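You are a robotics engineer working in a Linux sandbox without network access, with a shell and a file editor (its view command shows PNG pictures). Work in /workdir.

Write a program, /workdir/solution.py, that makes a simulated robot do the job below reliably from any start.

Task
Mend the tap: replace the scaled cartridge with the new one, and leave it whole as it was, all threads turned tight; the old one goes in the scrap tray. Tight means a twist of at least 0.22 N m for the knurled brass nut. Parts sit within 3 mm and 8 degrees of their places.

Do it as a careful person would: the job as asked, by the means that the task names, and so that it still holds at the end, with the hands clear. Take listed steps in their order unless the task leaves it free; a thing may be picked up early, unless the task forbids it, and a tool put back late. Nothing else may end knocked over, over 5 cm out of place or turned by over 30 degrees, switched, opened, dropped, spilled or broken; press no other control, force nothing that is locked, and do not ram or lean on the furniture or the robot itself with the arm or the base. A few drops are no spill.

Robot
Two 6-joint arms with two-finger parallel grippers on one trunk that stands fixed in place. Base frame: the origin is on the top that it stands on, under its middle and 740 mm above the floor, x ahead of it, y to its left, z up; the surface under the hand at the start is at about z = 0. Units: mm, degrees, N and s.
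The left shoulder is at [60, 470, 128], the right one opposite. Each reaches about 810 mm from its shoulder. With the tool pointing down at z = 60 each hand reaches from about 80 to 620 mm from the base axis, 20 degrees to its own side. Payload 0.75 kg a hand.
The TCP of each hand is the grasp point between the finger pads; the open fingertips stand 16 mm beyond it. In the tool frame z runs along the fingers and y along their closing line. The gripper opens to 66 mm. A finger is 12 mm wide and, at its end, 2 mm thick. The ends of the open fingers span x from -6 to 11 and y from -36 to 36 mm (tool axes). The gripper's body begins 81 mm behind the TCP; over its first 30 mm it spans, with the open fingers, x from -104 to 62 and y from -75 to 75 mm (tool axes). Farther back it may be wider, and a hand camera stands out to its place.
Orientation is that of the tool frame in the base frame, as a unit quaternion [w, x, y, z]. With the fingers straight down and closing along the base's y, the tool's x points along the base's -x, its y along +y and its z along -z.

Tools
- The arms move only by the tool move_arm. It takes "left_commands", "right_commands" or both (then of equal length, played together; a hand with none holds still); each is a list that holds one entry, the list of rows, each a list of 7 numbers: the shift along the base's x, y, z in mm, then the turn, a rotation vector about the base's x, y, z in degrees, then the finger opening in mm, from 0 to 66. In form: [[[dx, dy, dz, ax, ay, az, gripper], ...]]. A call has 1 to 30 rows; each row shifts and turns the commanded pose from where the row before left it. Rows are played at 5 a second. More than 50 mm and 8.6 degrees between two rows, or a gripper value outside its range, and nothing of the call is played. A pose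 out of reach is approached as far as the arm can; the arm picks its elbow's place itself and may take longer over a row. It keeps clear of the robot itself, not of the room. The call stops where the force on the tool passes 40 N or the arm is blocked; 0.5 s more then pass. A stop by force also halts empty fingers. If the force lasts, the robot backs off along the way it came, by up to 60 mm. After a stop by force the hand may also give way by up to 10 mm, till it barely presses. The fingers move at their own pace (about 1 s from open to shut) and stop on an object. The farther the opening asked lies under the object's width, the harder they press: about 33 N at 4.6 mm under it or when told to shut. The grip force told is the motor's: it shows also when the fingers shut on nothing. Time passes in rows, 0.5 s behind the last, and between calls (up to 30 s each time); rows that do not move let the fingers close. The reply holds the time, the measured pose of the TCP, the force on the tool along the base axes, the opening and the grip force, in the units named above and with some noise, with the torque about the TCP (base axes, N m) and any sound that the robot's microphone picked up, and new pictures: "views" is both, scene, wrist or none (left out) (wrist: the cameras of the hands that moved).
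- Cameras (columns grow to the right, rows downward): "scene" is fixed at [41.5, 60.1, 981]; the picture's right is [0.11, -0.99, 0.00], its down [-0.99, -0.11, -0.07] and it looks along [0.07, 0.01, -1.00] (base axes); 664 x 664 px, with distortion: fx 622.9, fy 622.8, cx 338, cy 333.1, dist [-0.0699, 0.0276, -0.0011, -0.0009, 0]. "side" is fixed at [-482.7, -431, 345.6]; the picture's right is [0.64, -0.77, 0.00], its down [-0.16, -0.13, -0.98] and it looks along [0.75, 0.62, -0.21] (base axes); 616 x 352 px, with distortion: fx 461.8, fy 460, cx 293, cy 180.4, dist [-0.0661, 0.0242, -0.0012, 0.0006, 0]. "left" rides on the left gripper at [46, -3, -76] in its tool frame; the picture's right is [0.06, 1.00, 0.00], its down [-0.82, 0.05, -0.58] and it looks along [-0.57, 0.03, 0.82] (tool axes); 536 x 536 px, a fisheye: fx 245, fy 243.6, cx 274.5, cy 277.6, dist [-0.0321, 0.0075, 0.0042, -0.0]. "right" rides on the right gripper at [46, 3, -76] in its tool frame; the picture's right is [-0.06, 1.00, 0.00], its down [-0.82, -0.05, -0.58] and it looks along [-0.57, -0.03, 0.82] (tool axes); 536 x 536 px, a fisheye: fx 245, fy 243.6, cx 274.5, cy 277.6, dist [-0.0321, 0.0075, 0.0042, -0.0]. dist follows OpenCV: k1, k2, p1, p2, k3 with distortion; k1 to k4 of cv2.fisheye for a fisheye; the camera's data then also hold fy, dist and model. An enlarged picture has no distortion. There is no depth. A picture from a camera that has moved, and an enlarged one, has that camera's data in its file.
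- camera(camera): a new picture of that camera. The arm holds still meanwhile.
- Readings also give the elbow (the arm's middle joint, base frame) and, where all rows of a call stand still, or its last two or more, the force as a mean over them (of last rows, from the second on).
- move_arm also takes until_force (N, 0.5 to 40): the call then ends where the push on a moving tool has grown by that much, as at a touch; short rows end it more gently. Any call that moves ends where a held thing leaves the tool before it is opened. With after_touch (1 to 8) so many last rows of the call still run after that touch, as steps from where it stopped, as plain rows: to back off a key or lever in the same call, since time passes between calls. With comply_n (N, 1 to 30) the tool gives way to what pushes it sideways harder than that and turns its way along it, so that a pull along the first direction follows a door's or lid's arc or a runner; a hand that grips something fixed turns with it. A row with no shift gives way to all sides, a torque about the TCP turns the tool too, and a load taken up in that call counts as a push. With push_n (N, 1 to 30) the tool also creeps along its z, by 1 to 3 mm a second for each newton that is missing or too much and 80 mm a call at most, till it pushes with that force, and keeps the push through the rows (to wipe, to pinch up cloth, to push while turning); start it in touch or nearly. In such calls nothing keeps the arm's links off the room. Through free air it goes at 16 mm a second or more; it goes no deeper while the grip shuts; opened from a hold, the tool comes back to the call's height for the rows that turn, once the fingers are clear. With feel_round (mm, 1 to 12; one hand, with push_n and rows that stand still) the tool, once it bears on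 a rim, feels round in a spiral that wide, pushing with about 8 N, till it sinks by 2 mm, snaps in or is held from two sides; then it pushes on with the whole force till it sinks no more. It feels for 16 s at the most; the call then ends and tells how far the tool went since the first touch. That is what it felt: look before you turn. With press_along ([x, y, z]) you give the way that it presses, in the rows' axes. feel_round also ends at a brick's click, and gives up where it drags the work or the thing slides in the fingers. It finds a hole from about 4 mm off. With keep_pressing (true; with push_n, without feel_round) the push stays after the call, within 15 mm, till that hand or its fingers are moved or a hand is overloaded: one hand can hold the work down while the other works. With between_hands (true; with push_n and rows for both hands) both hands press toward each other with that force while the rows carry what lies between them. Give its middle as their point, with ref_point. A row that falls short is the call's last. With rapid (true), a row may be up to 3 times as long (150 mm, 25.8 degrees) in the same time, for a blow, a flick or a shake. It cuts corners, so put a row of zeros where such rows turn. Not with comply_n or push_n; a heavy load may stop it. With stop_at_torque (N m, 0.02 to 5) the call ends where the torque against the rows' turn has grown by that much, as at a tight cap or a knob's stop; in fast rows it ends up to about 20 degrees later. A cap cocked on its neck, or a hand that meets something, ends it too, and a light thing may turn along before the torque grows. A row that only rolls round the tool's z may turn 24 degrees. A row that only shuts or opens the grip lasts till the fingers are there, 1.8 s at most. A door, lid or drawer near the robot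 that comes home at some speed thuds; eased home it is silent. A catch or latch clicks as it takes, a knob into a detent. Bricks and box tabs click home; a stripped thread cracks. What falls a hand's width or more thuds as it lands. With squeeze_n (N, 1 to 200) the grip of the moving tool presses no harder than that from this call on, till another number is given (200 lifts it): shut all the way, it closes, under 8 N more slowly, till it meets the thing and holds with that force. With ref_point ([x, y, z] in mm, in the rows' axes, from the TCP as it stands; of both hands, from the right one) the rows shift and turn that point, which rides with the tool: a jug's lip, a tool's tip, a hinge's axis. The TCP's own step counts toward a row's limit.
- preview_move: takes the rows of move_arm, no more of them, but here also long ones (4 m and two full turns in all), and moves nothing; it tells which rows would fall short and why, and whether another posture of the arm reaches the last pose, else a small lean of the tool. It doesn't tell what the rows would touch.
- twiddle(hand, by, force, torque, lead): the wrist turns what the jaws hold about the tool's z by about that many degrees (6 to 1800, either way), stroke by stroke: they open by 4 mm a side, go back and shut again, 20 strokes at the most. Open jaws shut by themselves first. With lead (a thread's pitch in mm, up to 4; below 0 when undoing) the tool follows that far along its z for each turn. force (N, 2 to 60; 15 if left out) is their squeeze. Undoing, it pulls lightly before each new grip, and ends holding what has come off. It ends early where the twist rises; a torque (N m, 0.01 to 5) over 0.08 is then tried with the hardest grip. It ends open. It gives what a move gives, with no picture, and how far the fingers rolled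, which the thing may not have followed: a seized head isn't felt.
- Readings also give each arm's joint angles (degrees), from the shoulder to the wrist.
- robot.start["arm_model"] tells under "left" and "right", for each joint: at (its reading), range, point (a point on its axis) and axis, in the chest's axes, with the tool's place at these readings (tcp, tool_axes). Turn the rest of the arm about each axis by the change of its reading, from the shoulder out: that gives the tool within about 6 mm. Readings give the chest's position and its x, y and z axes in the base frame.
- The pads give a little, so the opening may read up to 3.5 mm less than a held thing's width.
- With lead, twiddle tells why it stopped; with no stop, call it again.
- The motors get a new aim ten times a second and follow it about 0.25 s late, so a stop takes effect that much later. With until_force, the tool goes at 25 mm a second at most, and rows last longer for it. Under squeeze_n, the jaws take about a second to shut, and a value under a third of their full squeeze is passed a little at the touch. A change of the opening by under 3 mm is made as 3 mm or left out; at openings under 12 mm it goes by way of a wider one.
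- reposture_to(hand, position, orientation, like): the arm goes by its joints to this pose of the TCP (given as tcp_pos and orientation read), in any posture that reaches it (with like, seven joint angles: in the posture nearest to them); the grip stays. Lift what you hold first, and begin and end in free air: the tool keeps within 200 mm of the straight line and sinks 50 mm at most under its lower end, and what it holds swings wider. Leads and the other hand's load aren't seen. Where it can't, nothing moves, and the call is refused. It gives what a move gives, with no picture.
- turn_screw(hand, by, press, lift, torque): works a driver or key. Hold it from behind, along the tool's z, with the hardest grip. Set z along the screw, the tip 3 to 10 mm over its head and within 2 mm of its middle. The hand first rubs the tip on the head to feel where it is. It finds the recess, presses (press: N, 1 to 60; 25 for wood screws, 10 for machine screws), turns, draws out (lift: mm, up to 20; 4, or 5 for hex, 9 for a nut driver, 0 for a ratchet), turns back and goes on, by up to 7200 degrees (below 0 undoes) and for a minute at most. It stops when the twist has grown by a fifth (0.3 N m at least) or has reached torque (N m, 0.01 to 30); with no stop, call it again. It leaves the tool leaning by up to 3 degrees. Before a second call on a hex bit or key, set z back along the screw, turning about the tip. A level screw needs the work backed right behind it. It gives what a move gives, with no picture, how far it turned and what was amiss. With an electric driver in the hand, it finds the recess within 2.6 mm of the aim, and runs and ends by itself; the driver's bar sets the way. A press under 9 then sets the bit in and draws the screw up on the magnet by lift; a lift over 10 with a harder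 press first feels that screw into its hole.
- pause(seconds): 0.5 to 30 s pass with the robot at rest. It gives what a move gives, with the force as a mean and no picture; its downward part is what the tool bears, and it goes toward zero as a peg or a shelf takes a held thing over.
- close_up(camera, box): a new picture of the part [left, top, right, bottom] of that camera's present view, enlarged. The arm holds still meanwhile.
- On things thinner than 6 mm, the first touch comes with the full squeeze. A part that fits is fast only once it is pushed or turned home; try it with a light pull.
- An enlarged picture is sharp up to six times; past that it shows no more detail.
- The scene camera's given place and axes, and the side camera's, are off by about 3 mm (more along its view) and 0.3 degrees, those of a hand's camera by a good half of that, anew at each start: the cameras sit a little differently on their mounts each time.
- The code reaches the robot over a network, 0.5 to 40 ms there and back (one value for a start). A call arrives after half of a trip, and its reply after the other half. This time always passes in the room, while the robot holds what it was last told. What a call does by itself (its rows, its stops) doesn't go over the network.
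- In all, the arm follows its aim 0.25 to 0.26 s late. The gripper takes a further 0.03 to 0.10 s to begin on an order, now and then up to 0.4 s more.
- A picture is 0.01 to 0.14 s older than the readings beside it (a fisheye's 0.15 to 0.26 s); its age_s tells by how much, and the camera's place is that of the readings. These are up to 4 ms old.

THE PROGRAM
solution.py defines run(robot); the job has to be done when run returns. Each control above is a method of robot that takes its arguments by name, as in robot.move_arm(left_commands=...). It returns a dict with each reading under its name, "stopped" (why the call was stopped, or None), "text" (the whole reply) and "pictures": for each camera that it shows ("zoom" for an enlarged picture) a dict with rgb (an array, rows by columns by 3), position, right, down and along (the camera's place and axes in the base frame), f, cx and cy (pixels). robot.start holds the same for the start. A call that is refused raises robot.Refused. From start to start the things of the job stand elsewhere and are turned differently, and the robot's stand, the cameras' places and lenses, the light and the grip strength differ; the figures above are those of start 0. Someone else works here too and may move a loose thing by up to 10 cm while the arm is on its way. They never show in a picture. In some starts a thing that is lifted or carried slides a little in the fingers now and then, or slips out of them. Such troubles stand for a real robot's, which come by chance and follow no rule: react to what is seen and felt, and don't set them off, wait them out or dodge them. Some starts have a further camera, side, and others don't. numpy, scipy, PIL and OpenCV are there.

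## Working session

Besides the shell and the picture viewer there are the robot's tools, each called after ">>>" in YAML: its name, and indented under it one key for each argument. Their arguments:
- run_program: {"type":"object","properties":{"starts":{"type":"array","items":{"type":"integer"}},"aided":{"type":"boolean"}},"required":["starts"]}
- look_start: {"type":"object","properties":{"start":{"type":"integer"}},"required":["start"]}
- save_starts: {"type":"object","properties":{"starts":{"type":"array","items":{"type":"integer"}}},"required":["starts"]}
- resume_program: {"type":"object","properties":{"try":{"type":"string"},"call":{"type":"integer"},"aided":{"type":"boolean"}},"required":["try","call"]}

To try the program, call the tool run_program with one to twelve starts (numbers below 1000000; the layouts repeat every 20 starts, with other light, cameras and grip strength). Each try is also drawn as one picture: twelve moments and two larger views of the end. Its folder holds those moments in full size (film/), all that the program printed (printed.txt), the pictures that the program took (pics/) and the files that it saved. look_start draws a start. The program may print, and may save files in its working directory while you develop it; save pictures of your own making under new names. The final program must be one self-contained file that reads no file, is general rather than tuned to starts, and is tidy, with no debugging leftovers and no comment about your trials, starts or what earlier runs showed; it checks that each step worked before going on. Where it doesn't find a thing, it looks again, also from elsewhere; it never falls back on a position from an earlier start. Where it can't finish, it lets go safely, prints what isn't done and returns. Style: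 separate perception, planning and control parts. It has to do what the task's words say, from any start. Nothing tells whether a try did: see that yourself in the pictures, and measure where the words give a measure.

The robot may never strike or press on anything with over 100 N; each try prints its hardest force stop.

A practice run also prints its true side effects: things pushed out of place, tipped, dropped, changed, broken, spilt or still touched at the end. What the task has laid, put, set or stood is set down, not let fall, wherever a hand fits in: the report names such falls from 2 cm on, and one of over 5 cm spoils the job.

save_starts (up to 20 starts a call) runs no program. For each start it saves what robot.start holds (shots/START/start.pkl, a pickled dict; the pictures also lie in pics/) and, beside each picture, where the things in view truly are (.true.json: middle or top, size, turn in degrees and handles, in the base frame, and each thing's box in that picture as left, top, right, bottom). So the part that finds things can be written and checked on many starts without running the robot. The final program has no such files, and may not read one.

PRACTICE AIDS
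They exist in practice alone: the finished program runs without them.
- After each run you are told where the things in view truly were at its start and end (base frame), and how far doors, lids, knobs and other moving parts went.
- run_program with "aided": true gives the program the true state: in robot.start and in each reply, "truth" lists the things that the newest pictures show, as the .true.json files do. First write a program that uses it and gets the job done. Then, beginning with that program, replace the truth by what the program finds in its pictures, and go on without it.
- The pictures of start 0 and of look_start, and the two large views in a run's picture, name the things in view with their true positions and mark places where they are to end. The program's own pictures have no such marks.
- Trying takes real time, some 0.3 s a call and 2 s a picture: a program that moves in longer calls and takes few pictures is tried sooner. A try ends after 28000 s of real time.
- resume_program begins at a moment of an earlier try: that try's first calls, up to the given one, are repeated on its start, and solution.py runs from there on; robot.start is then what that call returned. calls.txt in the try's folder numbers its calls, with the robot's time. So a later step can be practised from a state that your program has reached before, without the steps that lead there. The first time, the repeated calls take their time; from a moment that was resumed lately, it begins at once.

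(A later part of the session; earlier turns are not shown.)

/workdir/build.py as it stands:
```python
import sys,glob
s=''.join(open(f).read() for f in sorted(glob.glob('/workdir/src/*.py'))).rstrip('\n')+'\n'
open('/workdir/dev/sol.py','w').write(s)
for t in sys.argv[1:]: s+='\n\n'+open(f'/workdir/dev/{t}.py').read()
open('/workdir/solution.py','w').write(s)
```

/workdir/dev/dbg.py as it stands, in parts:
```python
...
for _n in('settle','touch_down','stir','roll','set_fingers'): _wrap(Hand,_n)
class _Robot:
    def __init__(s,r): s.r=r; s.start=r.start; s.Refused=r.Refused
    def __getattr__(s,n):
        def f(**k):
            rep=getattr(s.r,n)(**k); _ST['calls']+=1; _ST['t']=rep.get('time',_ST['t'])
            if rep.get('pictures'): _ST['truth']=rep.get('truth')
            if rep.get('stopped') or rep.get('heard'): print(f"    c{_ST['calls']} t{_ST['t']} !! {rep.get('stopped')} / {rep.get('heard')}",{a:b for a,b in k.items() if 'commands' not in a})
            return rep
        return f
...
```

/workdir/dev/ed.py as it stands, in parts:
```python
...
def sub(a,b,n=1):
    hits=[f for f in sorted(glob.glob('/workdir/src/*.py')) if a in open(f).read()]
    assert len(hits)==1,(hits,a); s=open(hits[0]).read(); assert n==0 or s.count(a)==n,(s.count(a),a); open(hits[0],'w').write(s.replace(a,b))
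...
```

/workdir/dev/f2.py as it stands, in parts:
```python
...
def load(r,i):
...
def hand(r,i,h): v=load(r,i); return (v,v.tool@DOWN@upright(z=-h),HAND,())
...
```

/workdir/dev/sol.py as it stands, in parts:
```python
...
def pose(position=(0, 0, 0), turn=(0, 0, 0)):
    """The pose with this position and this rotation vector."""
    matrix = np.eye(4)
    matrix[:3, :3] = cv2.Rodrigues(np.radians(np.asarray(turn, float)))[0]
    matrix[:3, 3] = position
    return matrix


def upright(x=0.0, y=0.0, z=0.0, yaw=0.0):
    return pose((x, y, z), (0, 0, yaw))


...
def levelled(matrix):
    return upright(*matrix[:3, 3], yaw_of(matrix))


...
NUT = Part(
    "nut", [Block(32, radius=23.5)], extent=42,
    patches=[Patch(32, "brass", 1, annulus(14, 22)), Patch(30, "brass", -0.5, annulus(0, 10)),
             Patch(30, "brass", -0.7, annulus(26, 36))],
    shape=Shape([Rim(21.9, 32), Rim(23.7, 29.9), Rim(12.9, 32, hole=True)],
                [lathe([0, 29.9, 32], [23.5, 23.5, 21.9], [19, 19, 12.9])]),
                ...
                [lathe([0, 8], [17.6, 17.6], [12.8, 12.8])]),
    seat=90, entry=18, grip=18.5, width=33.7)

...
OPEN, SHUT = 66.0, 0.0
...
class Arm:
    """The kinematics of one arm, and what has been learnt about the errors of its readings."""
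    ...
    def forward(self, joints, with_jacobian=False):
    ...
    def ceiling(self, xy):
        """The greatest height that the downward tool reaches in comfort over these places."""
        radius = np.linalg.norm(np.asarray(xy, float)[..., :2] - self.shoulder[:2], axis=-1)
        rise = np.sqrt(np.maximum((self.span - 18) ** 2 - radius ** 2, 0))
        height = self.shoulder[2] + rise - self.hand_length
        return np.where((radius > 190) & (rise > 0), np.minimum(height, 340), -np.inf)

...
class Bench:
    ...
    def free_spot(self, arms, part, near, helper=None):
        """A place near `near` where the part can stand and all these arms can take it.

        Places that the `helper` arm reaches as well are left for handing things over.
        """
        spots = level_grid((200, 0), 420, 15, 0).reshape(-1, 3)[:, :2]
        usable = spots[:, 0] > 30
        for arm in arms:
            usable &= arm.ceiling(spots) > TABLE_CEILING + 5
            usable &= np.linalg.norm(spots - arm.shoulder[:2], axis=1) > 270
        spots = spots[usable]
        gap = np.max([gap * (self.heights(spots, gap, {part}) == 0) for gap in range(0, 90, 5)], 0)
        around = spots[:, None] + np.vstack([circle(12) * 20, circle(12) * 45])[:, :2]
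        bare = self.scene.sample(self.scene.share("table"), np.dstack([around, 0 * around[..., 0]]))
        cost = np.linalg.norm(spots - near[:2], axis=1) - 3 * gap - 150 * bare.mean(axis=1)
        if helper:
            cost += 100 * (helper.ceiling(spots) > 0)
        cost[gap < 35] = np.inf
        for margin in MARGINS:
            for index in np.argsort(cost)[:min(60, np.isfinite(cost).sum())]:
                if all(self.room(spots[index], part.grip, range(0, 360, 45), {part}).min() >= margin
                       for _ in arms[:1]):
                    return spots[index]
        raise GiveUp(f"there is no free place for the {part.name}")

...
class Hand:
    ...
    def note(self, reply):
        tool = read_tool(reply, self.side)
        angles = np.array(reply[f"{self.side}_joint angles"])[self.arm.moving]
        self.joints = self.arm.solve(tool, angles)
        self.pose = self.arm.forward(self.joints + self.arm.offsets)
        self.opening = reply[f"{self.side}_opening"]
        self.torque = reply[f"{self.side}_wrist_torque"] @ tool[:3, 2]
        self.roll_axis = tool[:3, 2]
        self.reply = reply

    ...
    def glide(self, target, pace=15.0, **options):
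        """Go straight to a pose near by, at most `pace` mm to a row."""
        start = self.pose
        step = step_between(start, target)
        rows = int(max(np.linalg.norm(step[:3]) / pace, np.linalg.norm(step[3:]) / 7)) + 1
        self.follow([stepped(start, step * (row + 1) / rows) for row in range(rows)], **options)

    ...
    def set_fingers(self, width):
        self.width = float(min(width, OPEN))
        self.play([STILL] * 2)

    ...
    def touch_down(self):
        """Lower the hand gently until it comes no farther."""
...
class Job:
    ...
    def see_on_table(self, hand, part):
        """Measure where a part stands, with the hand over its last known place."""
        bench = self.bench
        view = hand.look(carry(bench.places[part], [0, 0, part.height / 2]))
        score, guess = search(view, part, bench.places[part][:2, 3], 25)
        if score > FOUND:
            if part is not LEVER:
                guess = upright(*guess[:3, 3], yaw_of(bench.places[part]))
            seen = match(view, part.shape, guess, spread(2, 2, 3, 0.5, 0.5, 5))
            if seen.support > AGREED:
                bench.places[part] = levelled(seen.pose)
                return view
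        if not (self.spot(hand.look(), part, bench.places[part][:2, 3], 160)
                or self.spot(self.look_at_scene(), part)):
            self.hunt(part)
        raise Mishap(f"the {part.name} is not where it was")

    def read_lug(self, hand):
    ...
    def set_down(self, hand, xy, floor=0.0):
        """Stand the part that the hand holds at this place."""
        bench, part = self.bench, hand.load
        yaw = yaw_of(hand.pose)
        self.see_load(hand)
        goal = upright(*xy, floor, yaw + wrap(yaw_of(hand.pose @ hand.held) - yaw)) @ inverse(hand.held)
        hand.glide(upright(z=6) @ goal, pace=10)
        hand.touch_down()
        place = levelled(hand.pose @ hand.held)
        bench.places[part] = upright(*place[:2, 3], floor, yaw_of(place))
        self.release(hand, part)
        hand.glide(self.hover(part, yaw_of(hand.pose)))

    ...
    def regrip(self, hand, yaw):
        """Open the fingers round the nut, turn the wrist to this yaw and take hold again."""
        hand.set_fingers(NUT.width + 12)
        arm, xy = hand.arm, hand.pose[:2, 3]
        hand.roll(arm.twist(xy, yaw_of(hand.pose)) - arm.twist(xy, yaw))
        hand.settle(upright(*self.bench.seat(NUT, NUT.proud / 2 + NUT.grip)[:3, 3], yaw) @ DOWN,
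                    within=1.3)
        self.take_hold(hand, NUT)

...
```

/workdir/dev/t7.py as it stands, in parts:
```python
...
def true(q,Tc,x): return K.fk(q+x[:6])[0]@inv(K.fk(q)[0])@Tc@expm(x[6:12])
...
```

```bash
cd /workdir; ls runs; ls runs/024_start4; cat runs/024_start4/log.txt | cut -c1-200 | head -170; cat dev/ed.py dev/sheet.py
```

```text
002_start0
003_start0
004_start4
005_start4
006_start4
007_start4
008_start4
009_start4
010_start4
011_start4
012_start4
013_start4
014_start4
015_start4
016_start4
017_start4
018_start4
019_start4
020_start4
021_start4
022_start13
022_start17
022_start2
022_start3
022_start6
022_start8
023_start3
024_start4
calls.txt
dbg
film
film.png
log.pkl
log.txt
pics
printed.txt
solution.py
find the things
   #0 t6 search leaflet (radial,330) s0.94 [350. 254.   0.] y-84.0 t0.0 true [439.0, 258.0] z0.0 y-83.0 t0
   #1 t6 search tap (radial,420) s0.75 [224.  52.   0.] y-0.0 t0.0
   #2 t6 search scrap tray (radial,420) s0.98 [ 216.7 -267.7    0. ] y88.0 t0.0 true [211.0, -273.0] z0.0 y-92.0 t0
   #3 t6 search new cartridge (radial,420) s0.82 [283.6 -42.    0. ] y-0.0 t0.0 true [280.0, -47.0] z0.0 y-145.0 t0
   #4 t14 match FINGERS s0.93 [ 1.5 -1.5  1.5] y0.1 t0.0 d[ 1.5 -1.5  1.5 -0.  -0.   0.1]
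   #5 t14 search tap (fisheye,80) s0.62 [216.  68.   0.] y-0.0 t0.0
   #6 t14 match BOARD s0.84 [218.3  64.1  -1.9] y1.6 t4.1 d[ 2.3 -3.9 -1.9  3.   2.7  1.6]
   #7 t14 match tap s0.72 [218.4  63.5  -4. ] y1.4 t2.8 d[ 0.2 -0.7 -2.  -1.7 -0.2 -0.2]
   cal [ 1.4 -0.4  0.6 -1.8 -2.3 -0.3] [ 1.3  2.2 -0.3] [-0. -0.  0.] [226.   50.9   0. ] y-0.2 t0.0 res [-0.  0.  0.] 0.0
   #8 t16 match tap s0.74 [226.   51.   -0.9] y-0.2 t0.5 d[-0.   0.1 -0.9  0.5  0.1  0.1]
   cal [ 1.3 -0.2  0.4 -1.7 -2.5 -0.5] [ 1.3  2.2 -0.3] [-0. -0.  0.] [226.9  48.4   0. ] y-0.3 t0.0 res [-0.1  0.4  0.2] 0.4
   #9 t20 match tap s0.80 [224.4  48.    1.2] y-0.2 t0.4 d[-2.5 -0.4  1.2 -0.3 -0.3  0.1]
   cal [ 0.9  0.1  0.1 -1.6 -2.4 -1.1] [ 1.3  2.2 -0.3] [-0.6  0.  -0. ] [226.7  48.    0. ] y-0.5 t0.0 res [ 0.4 -0.2 -0.2] 1.1
   #10 t25 match tap s0.82 [227.4  48.5   0.5] y-0.5 t0.3 d[ 0.7  0.5  0.5 -0.1 -0.3  0.1]
   cal [ 0.9  0.2  0.1 -1.5 -2.3 -1.1] [ 1.3  2.2 -0.3] [-0.4 -0.  -0.1] [226.4  48.6   0. ] y-0.4 t0.0 res [ 0.1 -0.2 -0.3] 1.3
take off the lever
   #11 t27 match lever s0.73 [226.4  48.8 116.9] y-0.7 t0.3 d[-0.1  0.2 -0.1 -0.3 -0.1 -0.3] true [221.0, 82.0] z117.0 y-180.0 t0
    c19 settle x2 [225.8  48.9 186.8] y-91 o61.0 M0.05 miss [ 0.6 -0.1  1.1 -0.2 -0.3 -0.1]
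    c21 settle x1 [226.6  49.3 134.8] y-91 o61.0 M-0.00 miss [-0.3 -0.5  0.1  0.5  0.2  0.3]
    c22 set_fingers[0.0] x1 [225.2  49.1 134. ] y-91 o36.5 M0.01
    c23 t35.1 !! None / pop {}
   #12 t35 search scrap tray (radial,130) s0.98 [ 216.7 -267.7    0. ] y88.0 t0.0 true [211.0, -273.0] z0.0 y-92.0 t0
   #13 t35 search new cartridge (radial,130) s0.78 [282.2 -40.6   0. ] y-0.0 t0.0 true [280.0, -47.0] z0.0 y-145.0 t0
   #14 t39 match lever s0.81 [109.4 163.7  29.1] y-10.1 t0.6 d[-0.3  0.5  1.1  0.4  0.2 -0.4] true [108.0, 197.0] z28.0 y172.0 t0
    c28 touch_down x1 [108.4 169.6  34. ] y-100 o34.7 M-0.00 under [108.2 170.2  17.1]
    c30 set_fingers[56.6] x1 [108.6 172.   34.4] y-100 o56.9 M0.03 under [108.3 172.8  17.5]
   #15 t45 search lever (None,25) s0.86 [105.3 158.7   0. ] y-12.0 t0.0 true [107.0, 193.0] z0.0 y170.0 t0
   #16 t45 match lever s0.65 [107.1 160.2   0.5] y-11.4 t0.2 d[ 1.4  1.8  0.5 -0.2  0.1  0.6] true [107.0, 193.0] z0.0 y170.0 t0
take off the dome cover
   #17 t48 match dome cover s0.81 [226.2  48.7  57.9] y-0.4 t0.1 d[-0.2  0.2 -0.1  0.1  0.1 -0. ] true [221.0, 50.0] z58.0 y-180.0 t0
    c35 settle x1 [224.4  50.  166.8] y-71 o65.9 M0.06 miss [ 1.8 -1.3  1.2 -0.4  0.1  0.2]
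    c39 settle x3 [226.7  47.8 100.9] y-70 o65.9 M0.01 miss [-0.4  0.9 -1.  -0.6 -0.2  0.1]
    c40 set_fingers[0.0] x1 [225.8  47.2 100.6] y-70 o52.7 M0.09
    c41 t58.5 !! None / pop {}
   #18 t58 search scrap tray (radial,130) s0.98 [ 216.7 -267.7    0. ] y88.0 t0.0 true [211.0, -273.0] z0.0 y-92.0 t0
   #19 t58 search new cartridge (radial,130) s0.78 [283.6 -42.    0. ] y-0.0 t0.0 true [280.0, -47.0] z0.0 y-145.0 t0
   #20 t63 match dome cover s0.81 [246.  270.1  32.7] y20.1 t2.1 d[-0.7  1.2 -0.2 -0.7 -0.3  0. ] true [239.0, 272.0] z32.0 y-159.0 t2
    c46 touch_down x1 [244.5 268.9  43.6] y-50 o52.7 M-0.08 under [242.8 270.1   1.5]
    c48 set_fingers[71.8] x1 [243.5 270.2  43.6] y-50 o65.7 M-0.03 under [241.6 271.6   1.5]
   #21 t69 search dome cover (None,25) s0.73 [241.4 274.3   0. ] y-0.0 t0.0 true [235.0, 273.0] z0.0 y-160.0 t0
   #22 t69 match dome cover s0.84 [242.2 272.2  -0.4] y20.2 t0.0 d[ 0.  -2.3 -0.4  0.   0.   0. ] true [235.0, 273.0] z0.0 y-160.0 t0
take off the nut
   #23 t74 match nut s0.83 [226.3  48.1  72.8] y-0.4 t0.3 d[-0.1 -0.4  0.8 -0.1 -0.2 -0. ] true [221.0, 50.0] z72.0 y-180.0 t0
    c53 settle x1 [226.5  46.8 167.7] y-159 o65.7 M-0.02 miss [-0.2  1.3  0.3 -0.1  0.1  0.2]
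    c55 settle x1 [226.1  48.7  99.9] y-158 o65.7 M0.03 miss [ 0.3 -0.6 -0.1  0.5 -0.2 -0.3]
    c56 set_fingers[0.0] x1 [225.7  49.3  99.1] y-158 o46.3 M0.11
    c57 roll[-180.0] x1 [223.   47.7  98.7] y21 o45.5 M-0.04 under [222.5  48.4  71.7]
    c58 set_fingers[57.4] x1 [226.1  49.3  98.3] y21 o57.4 M-0.02 under [225.7  49.9  71.3]
    c59 roll[179.9] x1 [226.5  51.6  94.8] y-158 o57.4 M0.03 under [225.7  53.1  67.9]
    c63 settle x4 [225.8  49.3 103.3] y-159 o57.4 M-0.05 miss [ 0.7 -0.7 -2.3  0.   0.3  0.5]
    c64 set_fingers[0.0] x1 [225.3  49.3 104. ] y-159 o45.4 M-0.04 under [225.3  49.3  77. ]
    c65 roll[-180.0] x1 [225.1  48.6 104.3] y21 o45.7 M-0.09 under [224.6  50.2  77.3]
    c66 set_fingers[57.4] x1 [225.5  47.4 105.9] y21 o57.8 M-0.07 under [224.9  49.   78.9]
    c67 roll[179.5] x1 [229.1  49.5 105.7] y-157 o57.8 M0.03 under [228.1  52.4  78.9]
    c69 settle x2 [226.8  48.1 102.1] y-159 o57.8 M-0.03 miss [-0.3  0.5 -1.1  0.4  0.   0.5]
    c70 set_fingers[0.0] x1 [225.9  49.8 102.3] y-159 o45.4 M-0.05 under [225.9  49.8  75.3]
    c71 roll[-180.0] x1 [224.3  48.2 103.9] y21 o45.5 M-0.09 under [223.8  49.5  76.9]
    c72 set_fingers[57.4] x1 [225.1  51.2 105.5] y22 o57.6 M-0.05 under [224.5  52.8  78.5]
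    c73 roll[180.0] x1 [229.8  52.5 106.8] y-157 o57.6 M0.03 under [228.6  55.4  80. ]
    c75 settle x2 [226.4  49.2 100.7] y-158 o57.6 M-0.06 miss [ 0.1 -0.6  0.3  0.3  0.2 -0.1]
    c76 set_fingers[0.0] x1 [226.3  50.  101. ] y-158 o45.4 M-0.11 under [226.4  49.9  74. ]
    c77 roll[-180.0] x1 [223.9  48.3 102.2] y21 o45.5 M-0.10 under [223.6  49.5  75.3]
    c78 set_fingers[57.4] x1 [225.8  51.9 104. ] y22 o57.6 M-0.05 under [225.3  53.5  77.1]
    c79 roll[180.3] x1 [230.5  52.8 106.2] y-157 o57.6 M0.04 under [229.4  55.7  79.4]
    c81 settle x2 [225.7  48.7 100.5] y-159 o57.6 M-0.06 miss [ 0.7 -0.1  0.5 -0.4  0.1  0.2]
    c82 set_fingers[0.0] x1 [225.8  49.4 100.4] y-159 o45.4 M-0.07 under [225.8  49.6  73.4]
    c83 roll[-180.0] x1 [224.6  48.5 102.5] y21 o45.7 M-0.09 under [224.3  49.9  75.5]
    c84 set_fingers[57.4] x1 [224.6  52.2 103.3] y22 o57.8 M-0.01 under [224.   54.1  76.3]
    c85 roll[180.0] x1 [229.1  53.3 106.5] y-157 o57.8 M0.04 under [228.   56.4  79.7]
    c87 settle x2 [225.5  48.3 100.7] y-159 o57.8 M-0.02 miss [0.9 0.3 0.3 0.3 0.1 0.6]
    c88 set_fingers[0.0] x1 [225.4  49.3 101. ] y-159 o45.4 M-0.05 under [225.3  49.3  74. ]
    c89 roll[-180.0] x1 [225.   48.6 102.6] y21 o45.7 M-0.07 under [224.6  50.   75.6]
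    c92 set_fingers[57.4] x1 [225.2  49.  103.8] y21 o57.8 M-0.06 under [224.6  50.7  76.8]
    c93 roll[179.9] x1 [229.4  50.  111.5] y-157 o57.8 M0.00 under [228.   53.2  84.8]
    c98 settle x5 [226.4  48.3 102.6] y-159 o57.8 M0.03 miss [-0.   0.3 -1.6  0.3  0.2  0.1]
    c99 set_fingers[0.0] x1 [226.1  49.5 102.3] y-158 o45.4 M0.09 under [226.1  49.5  75.3]
    c100 roll[-180.0] x1 [224.2  48.5 104.1] y21 o45.4 M-0.05 under [223.9  49.3  77.1]
   #24 t147 search scrap tray (radial,130) s0.98 [ 216.7 -267.7    0. ] y88.0 t0.0 true [211.0, -273.0] z0.0 y-92.0 t0
   #25 t147 search new cartridge (radial,130) s0.73 [283.6 -42.    0. ] y-0.0 t0.0 true [280.0, -47.0] z0.0 y-145.0 t0
   #26 t151 match nut s0.88 [140.2 -58.   22.9] y168.1 t0.8 d[-1.2 -0.2  1.7 -0.2  0.6  0. ] true [137.0, -57.0] z21.0 y-21.0 t1
    c108 touch_down x2 [137.9 -60.   27.4] y10 o45.4 M0.03 under [138.8 -60.5   2. ]
    c110 set_fingers[65.4] x1 [137.8 -58.5  27.3] y10 o65.3 M0.04 under [138.7 -58.7   1.9]
   #27 t158 search nut (None,25) s0.98 [137.4 -59.1   0. ] y-0.0 t0.0 true [136.0, -59.0] z0.0 y-21.0 t0
   #28 t158 match nut s0.79 [139.  -59.1   2.1] y168.0 t0.3 d[-1.5 -0.3  2.1  0.2 -0.2 -0. ] true [136.0, -59.0] z0.0 y-21.0 t0
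take off the ring
   #29 t163 match ring s0.86 [226.9  48.5  89.1] y-0.4 t0.1 d[ 0.4 -0.1 -0.9 -0.   0.1  0. ] true [221.0, 50.0] z90.0 y-179.0 t0
    c115 settle x1 [225.3  50.4 168.4] y-71 o57.4 M-0.06 miss [ 1.6 -1.9 -0.4 -0.  -0.3  0.2]
    c117 settle x1 [227.1  48.3 107.3] y-71 o57.4 M-0.06 miss [-0.2  0.2  0.3  0.1  0.3  0.3]
    c118 set_fingers[0.0] x1 [226.3  48.4 106. ] y-71 o33.8 M-0.03
   #30 t170 search scrap tray (radial,130) s0.98 [ 216.7 -267.7    0. ] y88.0 t0.0 true [211.0, -273.0] z0.0 y-92.0 t0
   #31 t170 search new cartridge (radial,130) s0.81 [283.6 -42.    0. ] y-0.0 t0.0 true [280.0, -47.0] z0.0 y-145.0 t0
   #32 t176 match ring s0.49 [ 40.7 193.2  43. ] y10.1 t2.8 d[-0.6  1.2  3.1 -1.   0.6  0. ] true [35.0, 194.0] z42.0 y-171.0 t2
  the ring does not lie in the fingers as it should
Stopped: stop. Not done: take off the ring; put the scaled cartridge into the scrap tray; fit the new cartridge; fit the ring; fit the nut; fit the dome cover; fit the lever; move the hands clear.
import glob
def sub(a,b,n=1):
    hits=[f for f in sorted(glob.glob('/workdir/src/*.py')) if a in open(f).read()]
    assert len(hits)==1,(hits,a); s=open(hits[0]).read(); assert n==0 or s.count(a)==n,(s.count(a),a); open(hits[0],'w').write(s.replace(a,b))
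def redo(start,end,new):
    """replace from `start` up to (not including) the next `end`"""
    hits=[f for f in sorted(glob.glob('/workdir/src/*.py')) if start in open(f).read()]
    assert len(hits)==1,(hits,start); s=open(hits[0]).read(); assert s.count(start)==1,start; i=s.index(start); j=s.index(end,i+len(start)) if end else len(s); open(hits[0],'w').write(s[:i]+new+s[j:])
import sys,glob,os; sys.path.insert(0,'/workdir'); import mont
d=glob.glob(f'/workdir/runs/{sys.argv[1]}*')[0]; n=[]
for a in sys.argv[4:]:
    n+=list(range(int(a.split('-')[0]),int(a.split('-')[-1])+1))
f=[f'{d}/dbg/{i:03d}.jpg' for i in n]; f=[x for x in f if os.path.exists(x)]
if os.path.exists('/workdir/view/b.png'): os.remove('/workdir/view/b.png')
mont.montage(f,'/workdir/view/b.png',int(sys.argv[2]),int(sys.argv[3]))
```

```bash
cd /workdir; cat dev/tools.py dev/f2.py; cat shots/4/pics/*scene*.true.json | head -150 | tr -d ' \n' | cut -c1-3000
```

```text
import sys,os,pickle,glob,json; sys.path.insert(0,'/workdir'); sys.path.insert(0,'/workdir/dev')
from sol import *
import sol,mont
np.set_printoptions(precision=2,suppress=True,linewidth=190)
def overlay(view,items,S=1,gamma=.75):
    im=(255*(view.rgb[...,::-1]/255.)**gamma).astype(np.uint8); im=cv2.resize(im,None,fx=S,fy=S,interpolation=cv2.INTER_CUBIC)
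    for k,it in enumerate(items):
        shape,placed=it[:2]; hid=it[2] if len(it)>2 else ()
        tc=inverse(view.pose)@placed; P=shape.outline(inverse(tc)[:3,3],[(o,inverse(w)@placed) for o,w in hid])[0]; L=carry(tc,P); L=L[view.shows(L)]
        for u in view.pixels(L): cv2.circle(im,tuple(np.round(((u+.5)*S-.5)*8).astype(int).tolist()),8,[(255,0,255),(0,255,255),(255,255,0)][k%3],-1,cv2.LINE_AA,3)
    return im
def save(ims,cols,size,labels=None,f='b'):
    p=f'/workdir/view/{f}.png'
    if os.path.exists(p): os.remove(p)
    mont.montage(ims,p,cols,size,labels or ['']*len(ims))
def rtool(r,s):
    M=pose(r[s+'_tcp_pos']); M[:3,:3]=Rotation.from_quat(np.roll(r[s+'_orientation'],-1)).as_matrix(); return M
def gfit(build,p0,sig,rounds=((12,(6,4,3,2)),(6,(3,2,1.5)),(3,(1.5,1,1)),(3,(1,.7,.7))),init=None):
    """build(p) -> [(view, shape, placed, hiders)]"""
    p0=np.array(p0,float); p=p0.copy() if init is None else init.copy(); info=np.diag(1/np.array(sig,float)**2)
    for reach,widths in rounds:
        items=build(p); var=[build(p+1e-3*e) for e in np.eye(len(p))]; rows=[]; own=[]
        for i,(v,sh,pl,hid) in enumerate(items):
            tc=inverse(v.pose)@pl; eye=inverse(tc)[:3,3]
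            P,Tn,O,cue=Shape(sh.edges).outline(eye); V=sh.outline(eye,[(o,inverse(w)@pl) for o,w in hid])[0]
            g=np.repeat(np.arange(len(sh.edges)),[len(e.trace(eye)[0]) for e in sh.edges])
            vis=set(map(tuple,V)); ok=np.array([tuple(x) in vis for x in P])&v.shows(carry(tc,P))
            if ok.sum()<3: continue
            f=lambda X:v.pixels(carry(tc,X[ok])); uv=f(P); n=(f(P+.01*Tn)-uv)[:,::-1]*[-1,1]; n/=np.linalg.norm(n,axis=1)[:,None]+1e-12
            n[((f(P+.01*O)-uv)*n).sum(1)<0]*=-1; A=np.zeros((len(uv),len(p)))
            for k,it in enumerate(var):
                v2,s2,p2,_=it[i]
                if np.array_equal(p2,pl) and s2.edges==sh.edges: continue
                t2=inverse(v.pose)@p2; P2=np.concatenate([e.trace(eye)[0] for e in s2.edges]); A[:,k]=((v.pixels(carry(t2,P2[ok]))-uv)*n).sum(1)/1e-3
            rows.append((A,*edges_across(v,uv,n,cue[ok],np.full(len(uv),float(reach))),g[ok],np.full(len(uv),i)))
        A,pos,st,g,vi=[np.concatenate(x) for x in zip(*rows)]; x=np.zeros(len(p))
        for sg in np.repeat(widths,2):
            l=st*np.exp(-.5*((pos-(A@x)[:,None])/sg)**2); w=l/(l.sum(-1,keepdims=True)+.15)/max(sg,1)**2
            H=A.T@(A*w.sum(1)[:,None])+info; x=np.linalg.solve(H,A.T@(w*pos).sum(1)-info@(p-p0))
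        p+=x
    s=l.max(1)
    print('edge support',np.array([s[g==k].mean() if (g==k).any() else -1 for k in range(g.max()+1)])); print('view support',np.array([s[vi==k].mean() for k in np.unique(vi)]))
    return p,np.sqrt(np.diag(np.linalg.inv(H)))
from tools import *
import ex,base
sol.STILL=np.zeros(6)
cal=pickle.load(open('cal4.pkl','rb')); st=pickle.load(open('../shots/4/start.pkl','rb')); arm=Arm(st,'left'); nominal=inverse(rtool(st,'left'))@View(st['pictures']['left']).pose
A=[((9,2.56,14),(11.8,8.64,0)),((-3,0,13),(-4,0,-12))]
def load(r,i):
    s=pickle.load(open(f'../runs/{r:03d}_start4/shots.pkl','rb'))[i]; v=View(s['zoom'])
    q=arm.solve(v.pose@inverse(nominal),np.array(s['r']['left_joint angles'])[arm.moving]); v.tool=arm.forward(q+cal[:6]); mount=nominal@from_six(cal[6:12]); v.pose=v.tool@mount; v.s=s
    o=s['r']['left_opening']
    for g in(-1,1):
        f=lambda x,y,z:carry(inverse(mount),[x,g*(o/2+y),z])
        P=[f(13.5,8,0),f(10,0,16),f(9,-.7,17),f(-4,-.7,17),f(-4,-.7,13),f(-5,-.7,-12)]; ins=f(3,4,5)
        N=np.array([np.cross(P[k],P[k+1]) for k in(0,2,4)]); v.blind.append(N*np.sign(N@ins)[:,None])
    return v
TAP=upright(cal[12],cal[13],0,cal[14])
def tru(v,name):
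    for t in v.s['truth']:
        if name in t['name'] and 'centre' in t: return np.array(t['centre'][:2])+[.8,-1.6]
stem=Shape([],[lathe([0,42,42.1,60,60.1,86],[17.5,17.5,12,12,6,6])]); ONSTEM=[(stem,TAP@upright(z=48))]
def run(name,shape,p0,sig,views):
    n=len(p0); M=[]
    for v,guess,cov,hid in views:
        m=match(v,shape(p0),guess,cov,hid); M.append(m.pose)
    init=np.r_[p0,np.concatenate([six(inverse(g[1])@m) for g,m in zip(views,M)])]
    build=lambda p:[(v,shape(p),g@from_six(p[n+6*k:n+6*k+6]),hid) for k,(v,g,c,hid) in enumerate(views)]
    p,sd=gfit(build,np.r_[p0,np.zeros(6*len(views))],np.r_[sig,np.concatenate([np.sqrt(np.diag(v[2])) for v in views])],((7,(4,3,2)),(5,(3,2,1.5)),(3,(1.5,1,1)),(3,(1,.7,.7))),init)
    print(name,p[:n],'sd',sd[:n]); print(p[n:].reshape(-1,6)); return [overlay(v,[(s,m,h)]) for v,s,m,h in build(p)]
TAPC=spread(.5,.5,.4,.2,.2,.1); TABLE=spread(2,2,1,.4,.4,.1); HAND=spread(2,2,2,2,2,.1)
def on(r,i,z,hid=ONSTEM): return (load(r,i),TAP@upright(z=z),TAPC,hid)
def tab(r,i,name): v=load(r,i); return (v,upright(*tru(v,name)),TABLE,())
def hand(r,i,h): v=load(r,i); return (v,v.tool@DOWN@upright(z=-h),HAND,())
if __name__=='__main__':
  ims=[]
  ims+=run('dome',lambda p:Shape([Rim(p[0],p[1]),Rim(p[2],58),Rim(p[3],58,hole=True),Rim(p[4],0.3,count=40),Wall(p[4],5,45)],[lathe([0,48.5,58],[26,26,17],[24,24,13])]),[26,48.7,17,13,26],[1]*5,[on(7,1,58),on(7,3,58),hand(7,5,42),tab(8,0,'dome'),hand(17,0,42)])
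  ims+=run('nut',lambda p:Shape([Rim(p[0],32),Rim(p[1],p[2]),Rim(p[3],32,hole=True),Wall(p[4],4,28)],[lathe([0,30,32],[22.5,22.5,21],[13,13,13])]),[21,23,30,13,23],[1]*5,[on(8,1,72),on(8,3,72),on(8,4,72),hand(9,2,25),tab(10,0,'nut'),hand(13,2,25)])
  ims+=run('ring',lambda p:Shape([Rim(p[0],8,RED),Rim(p[0],0,RED),Rim(p[1],8,RED,hole=True),Rim(p[1],0,RED,hole=True)],[lathe([0,8],[17,17],[13,13])]),[17,13],[1]*2,[on(10,1,90),on(10,3,90),hand(10,5,18.5),tab(11,0,'ring'),hand(13,0,18.5)])
  save(ims,4,460)
{"time_s":0.0,"things":[{"name":"cartridge","centre":[280.0,-47.0,43.0],"size":[35.0,38.0,86.0],"yaw":-145.0,"tilt":0,"foot_top_z":[0.0,86.0],"box":[333,291,350,315]},{"name":"chromedomecover","centre":[221.0,50.0,87.0],"size":[52.0,52.0,58.0],"yaw":-180.0,"tilt":0,"foot_top_z":[58.0,116.0],"box":[296,325,324,356]},{"name":"chrometaplever","centre":[221.0,82.0,135.0],"size":[40.0,104.0,37.0],"yaw":-180.0,"tilt":0,"foot_top_z":[117.0,154.0],"box":[261,320,318,353]},{"name":"scraptray","top":[211.0,-273.0,4.0],"size":[136.0,96.0],"yaw":-92.0},{"name":"tapleaflet","centre":[439.0,258.0,133.0],"size":[420.0,193.0,265.0],"yaw":-83.0,"tilt":0,"foot_top_z":[0.0,265.0],"box":[11,162,288,377]},{"name":"scraptray","centre":[211.0,-273.0,15.0],"size":[150.0,110.0,30.0],"yaw":-92.0,"tilt":0,"foot_top_z":[0.0,30.0],"box":[411,257,494,326]}]}
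```

```bash
cd /workdir; python dev/sheet.py 024_start4 3 520 11 14 23 29 32 16; cat runs/024_start4/calls.txt | sed -n 20,34p | cut -c1-260; cat runs/024_start4/calls.txt | sed -n 112,126p | cut -c1-260
```

```text
20 31.1 s move_arm
21 32.0 s move_arm
22 33.4 s move_arm
23 35.1 s move_arm
24 35.1 s camera
25 38.7 s move_arm
26 38.7 s close_up
27 40.1 s move_arm
28 41.4 s move_arm
29 42.1 s move_arm
30 43.3 s move_arm
31 44.6 s move_arm
32 44.6 s close_up
33 48.0 s move_arm
34 48.0 s close_up
112 158.4 s close_up
113 162.6 s move_arm
114 162.6 s close_up
115 163.6 s move_arm
116 165.6 s move_arm
117 166.5 s move_arm
118 167.8 s move_arm
119 170.2 s move_arm
120 170.2 s camera
121 175.7 s move_arm
122 175.7 s close_up
```

View /workdir/view/b.png

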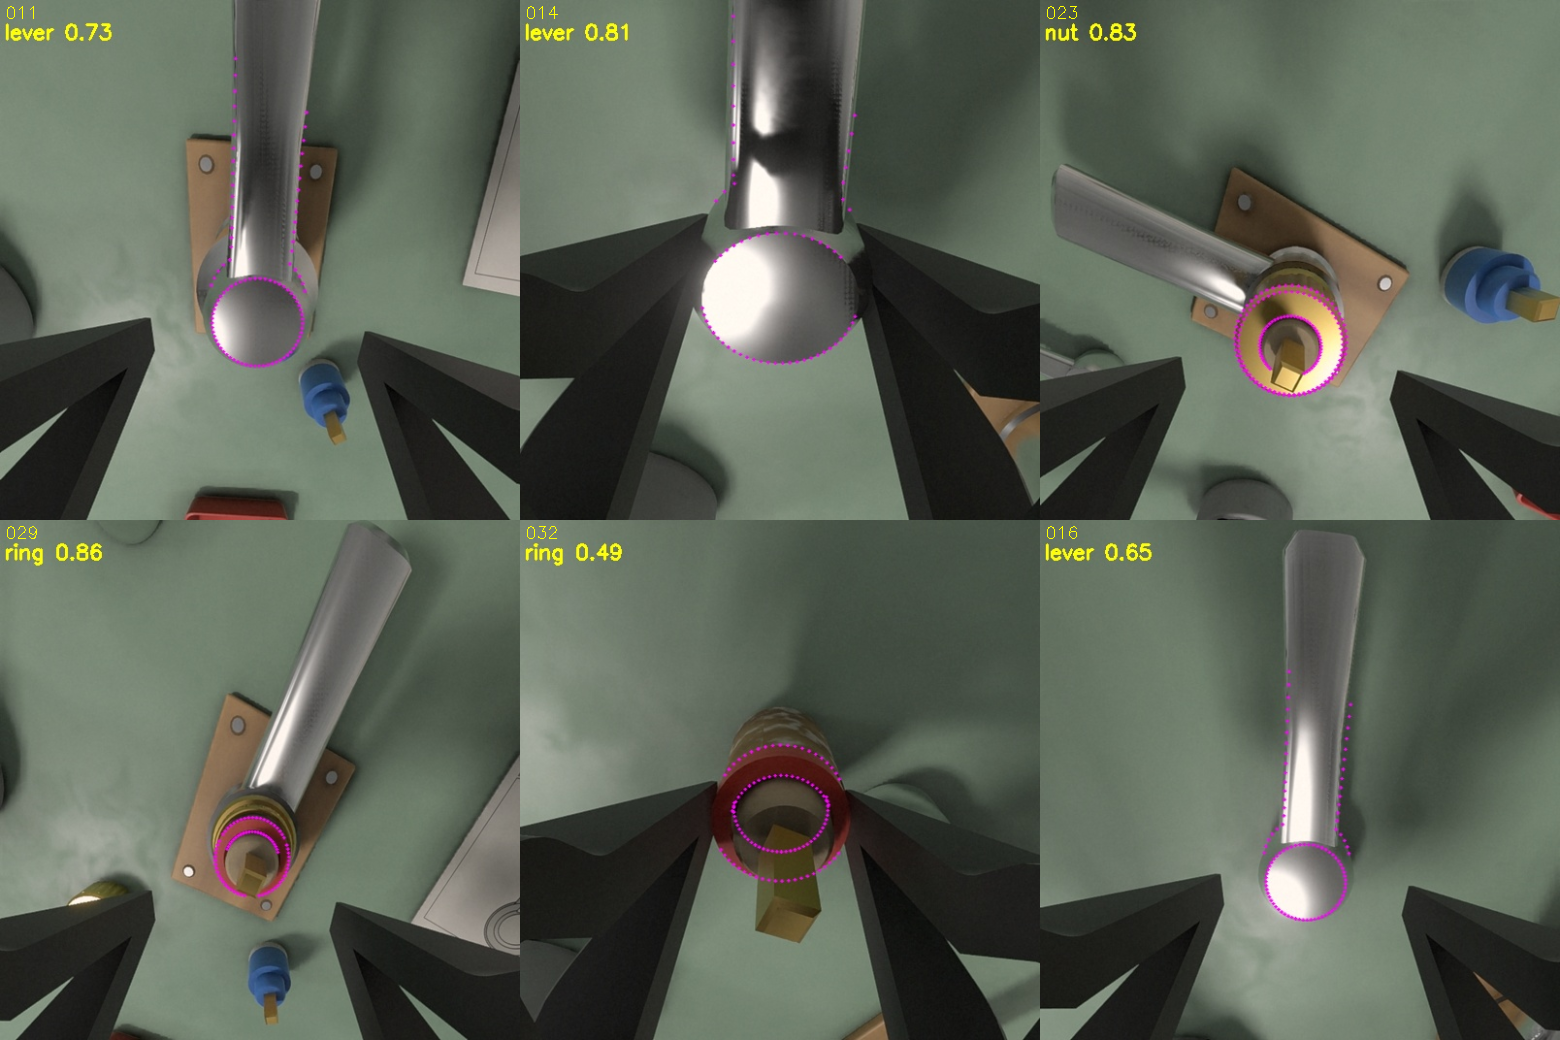

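```bash
cd /workdir; cat > solution.py <<'E'
def run(robot):
    s=robot.start
    print({k:v for k,v in s.items() if k.startswith('left_') or k in('time','heard','stopped')})
    r=robot.camera(camera='left')
    for t in r['truth']: print(t)
    robot.camera(camera='side') if 'side' in s.get('pictures',{}) else None
E
```

```text
(no output)
```

>>> resume_program:
  try: "024_start4"
  call: 27
  aided: true

```text
start 4: the program ran to its end; ended at 40 s after 1 calls; force stops 0; side effects: tap lever is still touched; picture: runs/025_start4/film.png
truly, at the start (base frame, mm): cartridge middle [280.0, -47.0, 43.0], turned -145.0 degrees; chrome dome cover middle [221.0, 50.0, 87.0], turned -180.0 degrees; chrome tap lever middle [221.0, 82.0, 135.0], turned -180.0 degrees; scrap tray top [211.0, -273.0, 4.0], turned -92.0 degrees; tap leaflet middle [439.0, 258.0, 133.0], turned -83.0 degrees; scrap tray middle [211.0, -273.0, 15.0], turned -92.0 degrees
truly, at the end (base frame, mm): cartridge middle [280.0, -47.0, 43.0], turned -145.0 degrees; knurled brass nut middle [221.0, 50.0, 88.0], turned -180.0 degrees; chrome dome cover middle [221.0, 50.0, 87.0], turned -180.0 degrees; chrome tap lever middle [107.0, 187.0, 18.0], turned 170.0 degrees; scaled cartridge middle [221.0, 49.0, 91.0], turned -180.0 degrees; scrap tray top [211.0, -273.0, 4.0], turned -92.0 degrees; tap leaflet middle [439.0, 258.0, 133.0], turned -83.0 degrees; scrap tray middle [211.0, -273.0, 15.0], turned -92.0 degrees
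{'stopped': None, 'time': 40.1, 'left_tcp_pos': [107.9, 171.9, 35.1], 'left_orientation': [-0.013, 0.749, 0.662, -0.005], 'left_wrist_force': [-1.9, 6.1, 27.3], 'left_wrist_torque': [0.13, 0.27, -0.04], 'left_opening': 34.9, 'left_finger_force': 26.9, 'left_joint angles': [80.0, 2.6, 0.0, 126.7, 1.7, 51.7, -18.2], 'left_elbow': [72.8, 398.2, 425.0]}
{'name': 'cartridge', 'centre': [280.0, -47.0, 43.0], 'size': [35.0, 38.0, 86.0], 'yaw': -145.0, 'tilt': 0, 'foot_top_z': [0.0, 86.0]}
{'name': 'chrome dome cover', 'centre': [221.0, 50.0, 87.0], 'size': [52.0, 52.0, 58.0], 'yaw': -180.0, 'tilt': 0, 'foot_top_z': [58.0, 116.0]}
{'name': 'chrome tap lever', 'centre': [107.0, 187.0, 18.0], 'size': [40.0, 104.0, 37.0], 'yaw': 170.0, 'tilt': 0, 'foot_top_z': [0.0, 37.0]}
{'name': 'scrap tray', 'top': [211.0, -273.0, 4.0], 'size': [136.0, 96.0], 'yaw': -92.0}
{'name': 'tap leaflet', 'centre': [439.0, 258.0, 133.0], 'size': [420.0, 193.0, 265.0], 'yaw': -83.0, 'tilt': 0, 'foot_top_z': [0.0, 265.0]}
{'name': 'scrap tray', 'centre': [211.0, -273.0, 15.0], 'size': [150.0, 110.0, 30.0], 'yaw': -92.0, 'tilt': 0, 'foot_top_z': [0.0, 30.0]}
```

```bash
cd /workdir; python - <<'E'
s=open('dev/dbg.py').read()
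i=s.index('class _Robot:')
s=s[:i]+'''def _pack(rep):
    rep=dict(rep); rep['pictures']={k:{**p,'rgb':cv2.imencode('.png',p['rgb'])[1]} for k,p in (rep.get('pictures') or {}).items()}; return rep
def _unpack(rep):
    rep=dict(rep); rep['pictures']={k:{**p,'rgb':cv2.imdecode(p['rgb'],1)} for k,p in rep['pictures'].items()}; return rep
_REC=[]
class _Robot:
    def __init__(s,r):
        s.r=r; s.start=r.start; s.Refused=r.Refused; s.old=[]; s.f=open('trace.txt','w',buffering=1)
        if _RESUME:
            s.old=_pk.load(open(_RESUME[0],'rb'))[:_RESUME[1]+1]; s.start=_unpack(s.old[0][1])
            if s.old[-1][0]=='move_arm': s.old[-1]=('move_arm',_pack({**s.old[-1][1],**r.start,'pictures':{}}))
        _REC.append(('start',_pack(s.start)))
    def __getattr__(s,n):
        def f(**k):
            _ST['calls']+=1; c=_ST['calls']
            if c<len(s.old):
                assert s.old[c][0]==n,(c,n,s.old[c][0]); rep=_unpack(s.old[c][1])
            else: rep=getattr(s.r,n)(**k)
            _REC.append((n,_pack(rep))); _ST['t']=rep.get('time',_ST['t'])
            if rep.get('pictures'): _ST['truth']=rep.get('truth')
            o={a:b for a,b in k.items() if 'commands' not in a}
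            for h in('left','right'):
                if h+'_commands' in k:
                    R=np.array(k[h+'_commands'][0]); print(f"c{c} t{_ST['t']} {h[0]} n{len(R)} {R.sum(0)[:6]} w{R[-1,6]:.0f} {o or ''} -> {np.array(rep[h+'_tcp_pos'])} F{np.array(rep[h+'_wrist_force'])} Mz{rep[h+'_wrist_torque'][2]} o{rep[h+'_opening']} {rep.get('stopped') or ''} {rep.get('heard') or ''}",file=s.f)
            if rep.get('stopped') or rep.get('heard'): print(f"    c{c} t{_ST['t']} !! {rep.get('stopped')} / {rep.get('heard')}",o)
            return rep
        return f
_run=run
def run(robot):
    out=_sys.stdout; _sys.stdout=open('log.txt','w',buffering=1)
    try: _run(_Robot(robot))
    except Exception:
        import traceback; traceback.print_exc(file=_sys.stdout)
    finally:
        _sys.stdout=out; _pk.dump(_LOG,open('log.pkl','wb')); _pk.dump(_REC,open('replies.pkl','wb'))
        L=open('log.txt').read().splitlines(); S=[l for l in L if not l.startswith('   ') and (l.startswith(' ') or not l.startswith(('take','fit','put','find','move')))]
        print('\\n'.join(S[-12:]))
'''
open('dev/dbg.py','w').write(s)
open('build.py','w').write('''import sys,glob
s=''.join(open(f).read() for f in sorted(glob.glob('/workdir/src/*.py'))).rstrip('\\n')+'\\n'
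open('/workdir/dev/sol.py','w').write(s)
a=sys.argv[1:]
if a:
    res=(glob.glob(f'/workdir/runs/{a[1]}*')[0]+'/replies.pkl',int(a[2])) if len(a)>2 else None
    s+=f'\\n\\n_RESUME={res!r}\\n'+''.join(open(f'/workdir/dev/{t}.py').read() for t in a[0].split('+'))
open('/workdir/solution.py','w').write(s)
''')
E
cd dev; python - <<'E'
from tools import *
st=pickle.load(open('../shots/4/start.pkl','rb'))
for s in('left','right'):
    a=Arm(st,s); print(a.shoulder,a.span,a.hand_length)
    for r in range(250,700,25): print(r,int(max(a.ceiling(a.shoulder[:2]+[r,0]),-1)),end='; ')
    print()
import json
for k in range(20):
    T={}
    for f in glob.glob(f'../shots/{k}/pics/*.true.json'):
        for t in json.load(open(f))['things']:
            if 'centre' in t: T[t['name']]=(t['centre'][:2],t['yaw'])
    st=pickle.load(open(f'../shots/{k}/start.pkl','rb')); L,R=Arm(st,'left'),Arm(st,'right')
    print(k,*[f"{n[:9]} {T[n][0]} y{T[n][1]:.0f} L{max(L.ceiling(T[n][0]),-1):.0f} R{max(R.ceiling(T[n][0]),-1):.0f} |" for n in('chrome dome cover','cartridge','scrap tray') if n in T],T.get('tap leaflet'))
E
df -h /workdir | tail -1; du -sh ../runs
```

```text
[ 60.1 469.9 127.9] 605.908673225226 199.74831663871404
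250 340; 275 340; 300 340; 325 340; 350 340; 375 340; 400 340; 425 334; 450 306; 475 274; 500 237; 525 192; 550 135; 575 50; 600 -1; 625 -1; 650 -1; 675 -1; 
[  60.1 -470.1  127.9] 605.8226630203795 199.74688983811487
250 340; 275 340; 300 340; 325 340; 350 340; 375 340; 400 340; 425 334; 450 306; 475 274; 500 237; 525 192; 550 135; 575 50; 600 -1; 625 -1; 650 -1; 675 -1; 
0 chrome do [121.0, 50.0] y-180 L335 R196 | cartridge [201.0, -24.0] y81 L214 R284 | scrap tra [183.0, -117.0] y-2 L-1 R340 | ([416.0, 16.0], -100.0)
1 chrome do [121.0, 0.0] y-180 L276 R276 | cartridge [251.0, -23.0] y18 L186 R259 | scrap tra [68.0, -247.0] y-55 L-1 R340 | ([428.0, 90.0], -96.0)
2 chrome do [271.0, 50.0] y-180 L281 R103 | cartridge [120.0, -122.0] y-86 L-1 R340 | scrap tra [248.0, -272.0] y-91 L-1 R340 | ([577.0, 22.0], -102.0)
3 chrome do [221.0, 100.0] y-180 L340 R-1 | cartridge [189.0, -22.0] y65 L223 R286 | scrap tra [258.0, -172.0] y-111 L-1 R340 | ([522.0, 313.0], -108.0)
4 chrome do [221.0, 50.0] y-180 L307 R150 | cartridge [280.0, -47.0] y-145 L102 R272 | scrap tra [211.0, -273.0] y-92 L-1 R340 | ([439.0, 258.0], -83.0)
5 chrome do [271.0, 100.0] y-180 L333 R-1 | cartridge [119.0, -29.0] y-45 L233 R313 | scrap tra [377.0, -146.0] y-125 L-1 R302 | ([488.0, 309.0], -99.0)
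6 chrome do [121.0, 100.0] y-180 L340 R58 | cartridge [158.0, -1.0] y-128 L266 R269 | ([460.0, 332.0], -69.0)
7 chrome do [221.0, 0.0] y-180 L243 R243 | cartridge [194.0, -145.0] y36 L-1 R340 | scrap tra [224.0, -308.0] y-108 L-1 R340 | ([441.0, 103.0], -108.0)
8 chrome do [271.0, 100.0] y-180 L334 R-1 | cartridge [149.0, 88.0] y-117 L340 R90 | scrap tra [267.0, -133.0] y-81 L-1 R340 | ([495.0, 309.0], -90.0)
9 chrome do [271.0, 100.0] y-180 L333 R-1 | cartridge [207.0, 20.0] y7 L277 R218 | scrap tra [349.0, -110.0] y83 L-1 R292 | ([609.0, 193.0], -96.0)
10 chrome do [171.0, 100.0] y-180 L340 R20 | cartridge [302.0, 137.0] y23 L340 R-1 | ([464.0, 115.0], -90.0)
11 chrome do [171.0, 50.0] y-180 L324 R179 | cartridge [5.0, -92.0] y13 L92 R340 | scrap tra [276.0, -134.0] y-55 L-1 R340 | ([446.0, 267.0], -82.0)
12 chrome do [171.0, 100.0] y-180 L340 R21 | cartridge [285.0, 149.0] y-146 L340 R-1 | ([468.0, 133.0], -95.0)
13 chrome do [271.0, 100.0] y-180 L333 R-1 | cartridge [174.0, 118.0] y171 L340 R-1 | scrap tra [288.0, -104.0] y24 L-1 R328 | ([507.0, 155.0], -90.0)
14 chrome do [271.0, 0.0] y-180 L212 R212 | cartridge [385.0, -82.0] y-154 L-1 R227 | scrap tra [249.0, -162.0] y5 L-1 R340 | ([528.0, 210.0], -88.0)
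15 chrome do [221.0, 50.0] y-180 L307 R151 | cartridge [106.0, -45.0] y159 L208 R332 | scrap tra [276.0, -107.0] y-93 L-1 R337 | ([463.0, 79.0], -89.0)
16 chrome do [271.0, 50.0] y-180 L281 R104 | cartridge [332.0, -26.0] y-69 L88 R201 | scrap tra [190.0, -223.0] y-89 L-1 R340 | ([655.0, 32.0], -86.0)
17 chrome do [121.0, 100.0] y-180 L340 R59 | cartridge [45.0, 216.0] y125 L340 R-1 | ([501.0, 192.0], -85.0)
18 chrome do [221.0, 50.0] y-180 L307 R150 | cartridge [284.0, 207.0] y99 L340 R-1 | scrap tra [187.0, -234.0] y-67 L-1 R340 | ([575.0, 178.0], -78.0)
19 chrome do [221.0, 100.0] y-180 L340 R-1 | cartridge [330.0, 35.0] y45 L217 R61 | scrap tra [274.0, -94.0] y179 L-1 R326 | ([528.0, 119.0], -108.0)
/dev/vda        252G  1.9G   80G   3% /
386M	../runs
```

```bash
cd /workdir/dev; python - <<'E'
from ed import *
sub("seat=90, entry=18, grip=18.5,","seat=90, entry=18, grip=20,")
sub("""            bench.places[part] = levelled(seen.pose)
        else:
            self.see_on_table(hand, part)
        place = bench.places[part]
""","""            bench.places[part] = levelled(seen.pose)
            if abs(seen.pose[2, 3] - part.seat) < 2.5:
                bench.places[part][2, 3] = part.seat
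        else:
            self.see_on_table(hand, part)
        place = bench.places[part]
""")
sub("""        hand.glide(upright(z=6) @ goal, pace=10)
        hand.touch_down()
""","""        hand.glide(upright(z=18) @ goal, pace=10)
        hand.touch_down()
""")
sub("hand.set_fingers(NUT.width + 12)","hand.set_fingers(OPEN)")
sub("cost += 100 * (helper.ceiling(spots) > 0)","cost += 400 * (helper.ceiling(spots) > 0)")
sub("self.roll_axis = tool[:3, 2]","self.roll_axis = self.arm.forward(self.joints + self.slack)[:3, 2]")
E
cd ..; python build.py dbg
```

```text
(no output)
```

>>> run_program:
  starts: [4]
  aided: true

```text
start 4: the program ran to its end; ended at 169 s after 115 calls; force stops 0; side effects: tap ring is still touched; picture: runs/026_start4/film.png
truly, at the start (base frame, mm): cartridge middle [280.0, -47.0, 43.0], turned -145.0 degrees; chrome dome cover middle [221.0, 50.0, 87.0], turned -180.0 degrees; chrome tap lever middle [221.0, 82.0, 135.0], turned -180.0 degrees; scrap tray top [211.0, -273.0, 4.0], turned -92.0 degrees; tap leaflet middle [439.0, 258.0, 133.0], turned -83.0 degrees; scrap tray middle [211.0, -273.0, 15.0], turned -92.0 degrees
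truly, at the end (base frame, mm): cartridge middle [280.0, -47.0, 43.0], turned -145.0 degrees; red clamp ring middle [222.0, 49.0, 147.0], turned -179.0 degrees; knurled brass nut middle [39.0, 160.0, 16.0], turned -30.0 degrees; chrome dome cover middle [232.0, 271.0, 29.0], turned -164.0 degrees; chrome tap lever middle [116.0, 201.0, 18.0], turned 153.0 degrees; scaled cartridge middle [221.0, 49.0, 91.0], turned -179.0 degrees; scrap tray top [211.0, -273.0, 4.0], turned -92.0 degrees; tap leaflet middle [439.0, 258.0, 133.0], turned -83.0 degrees; scrap tray middle [211.0, -273.0, 15.0], turned -92.0 degrees
Stopped: there is no free place for the ring. Not done: take off the ring; put the scaled cartridge into the scrap tray; fit the new cartridge; fit the ring; fit the nut; fit the dome cover; fit the lever; move the hands clear.
```

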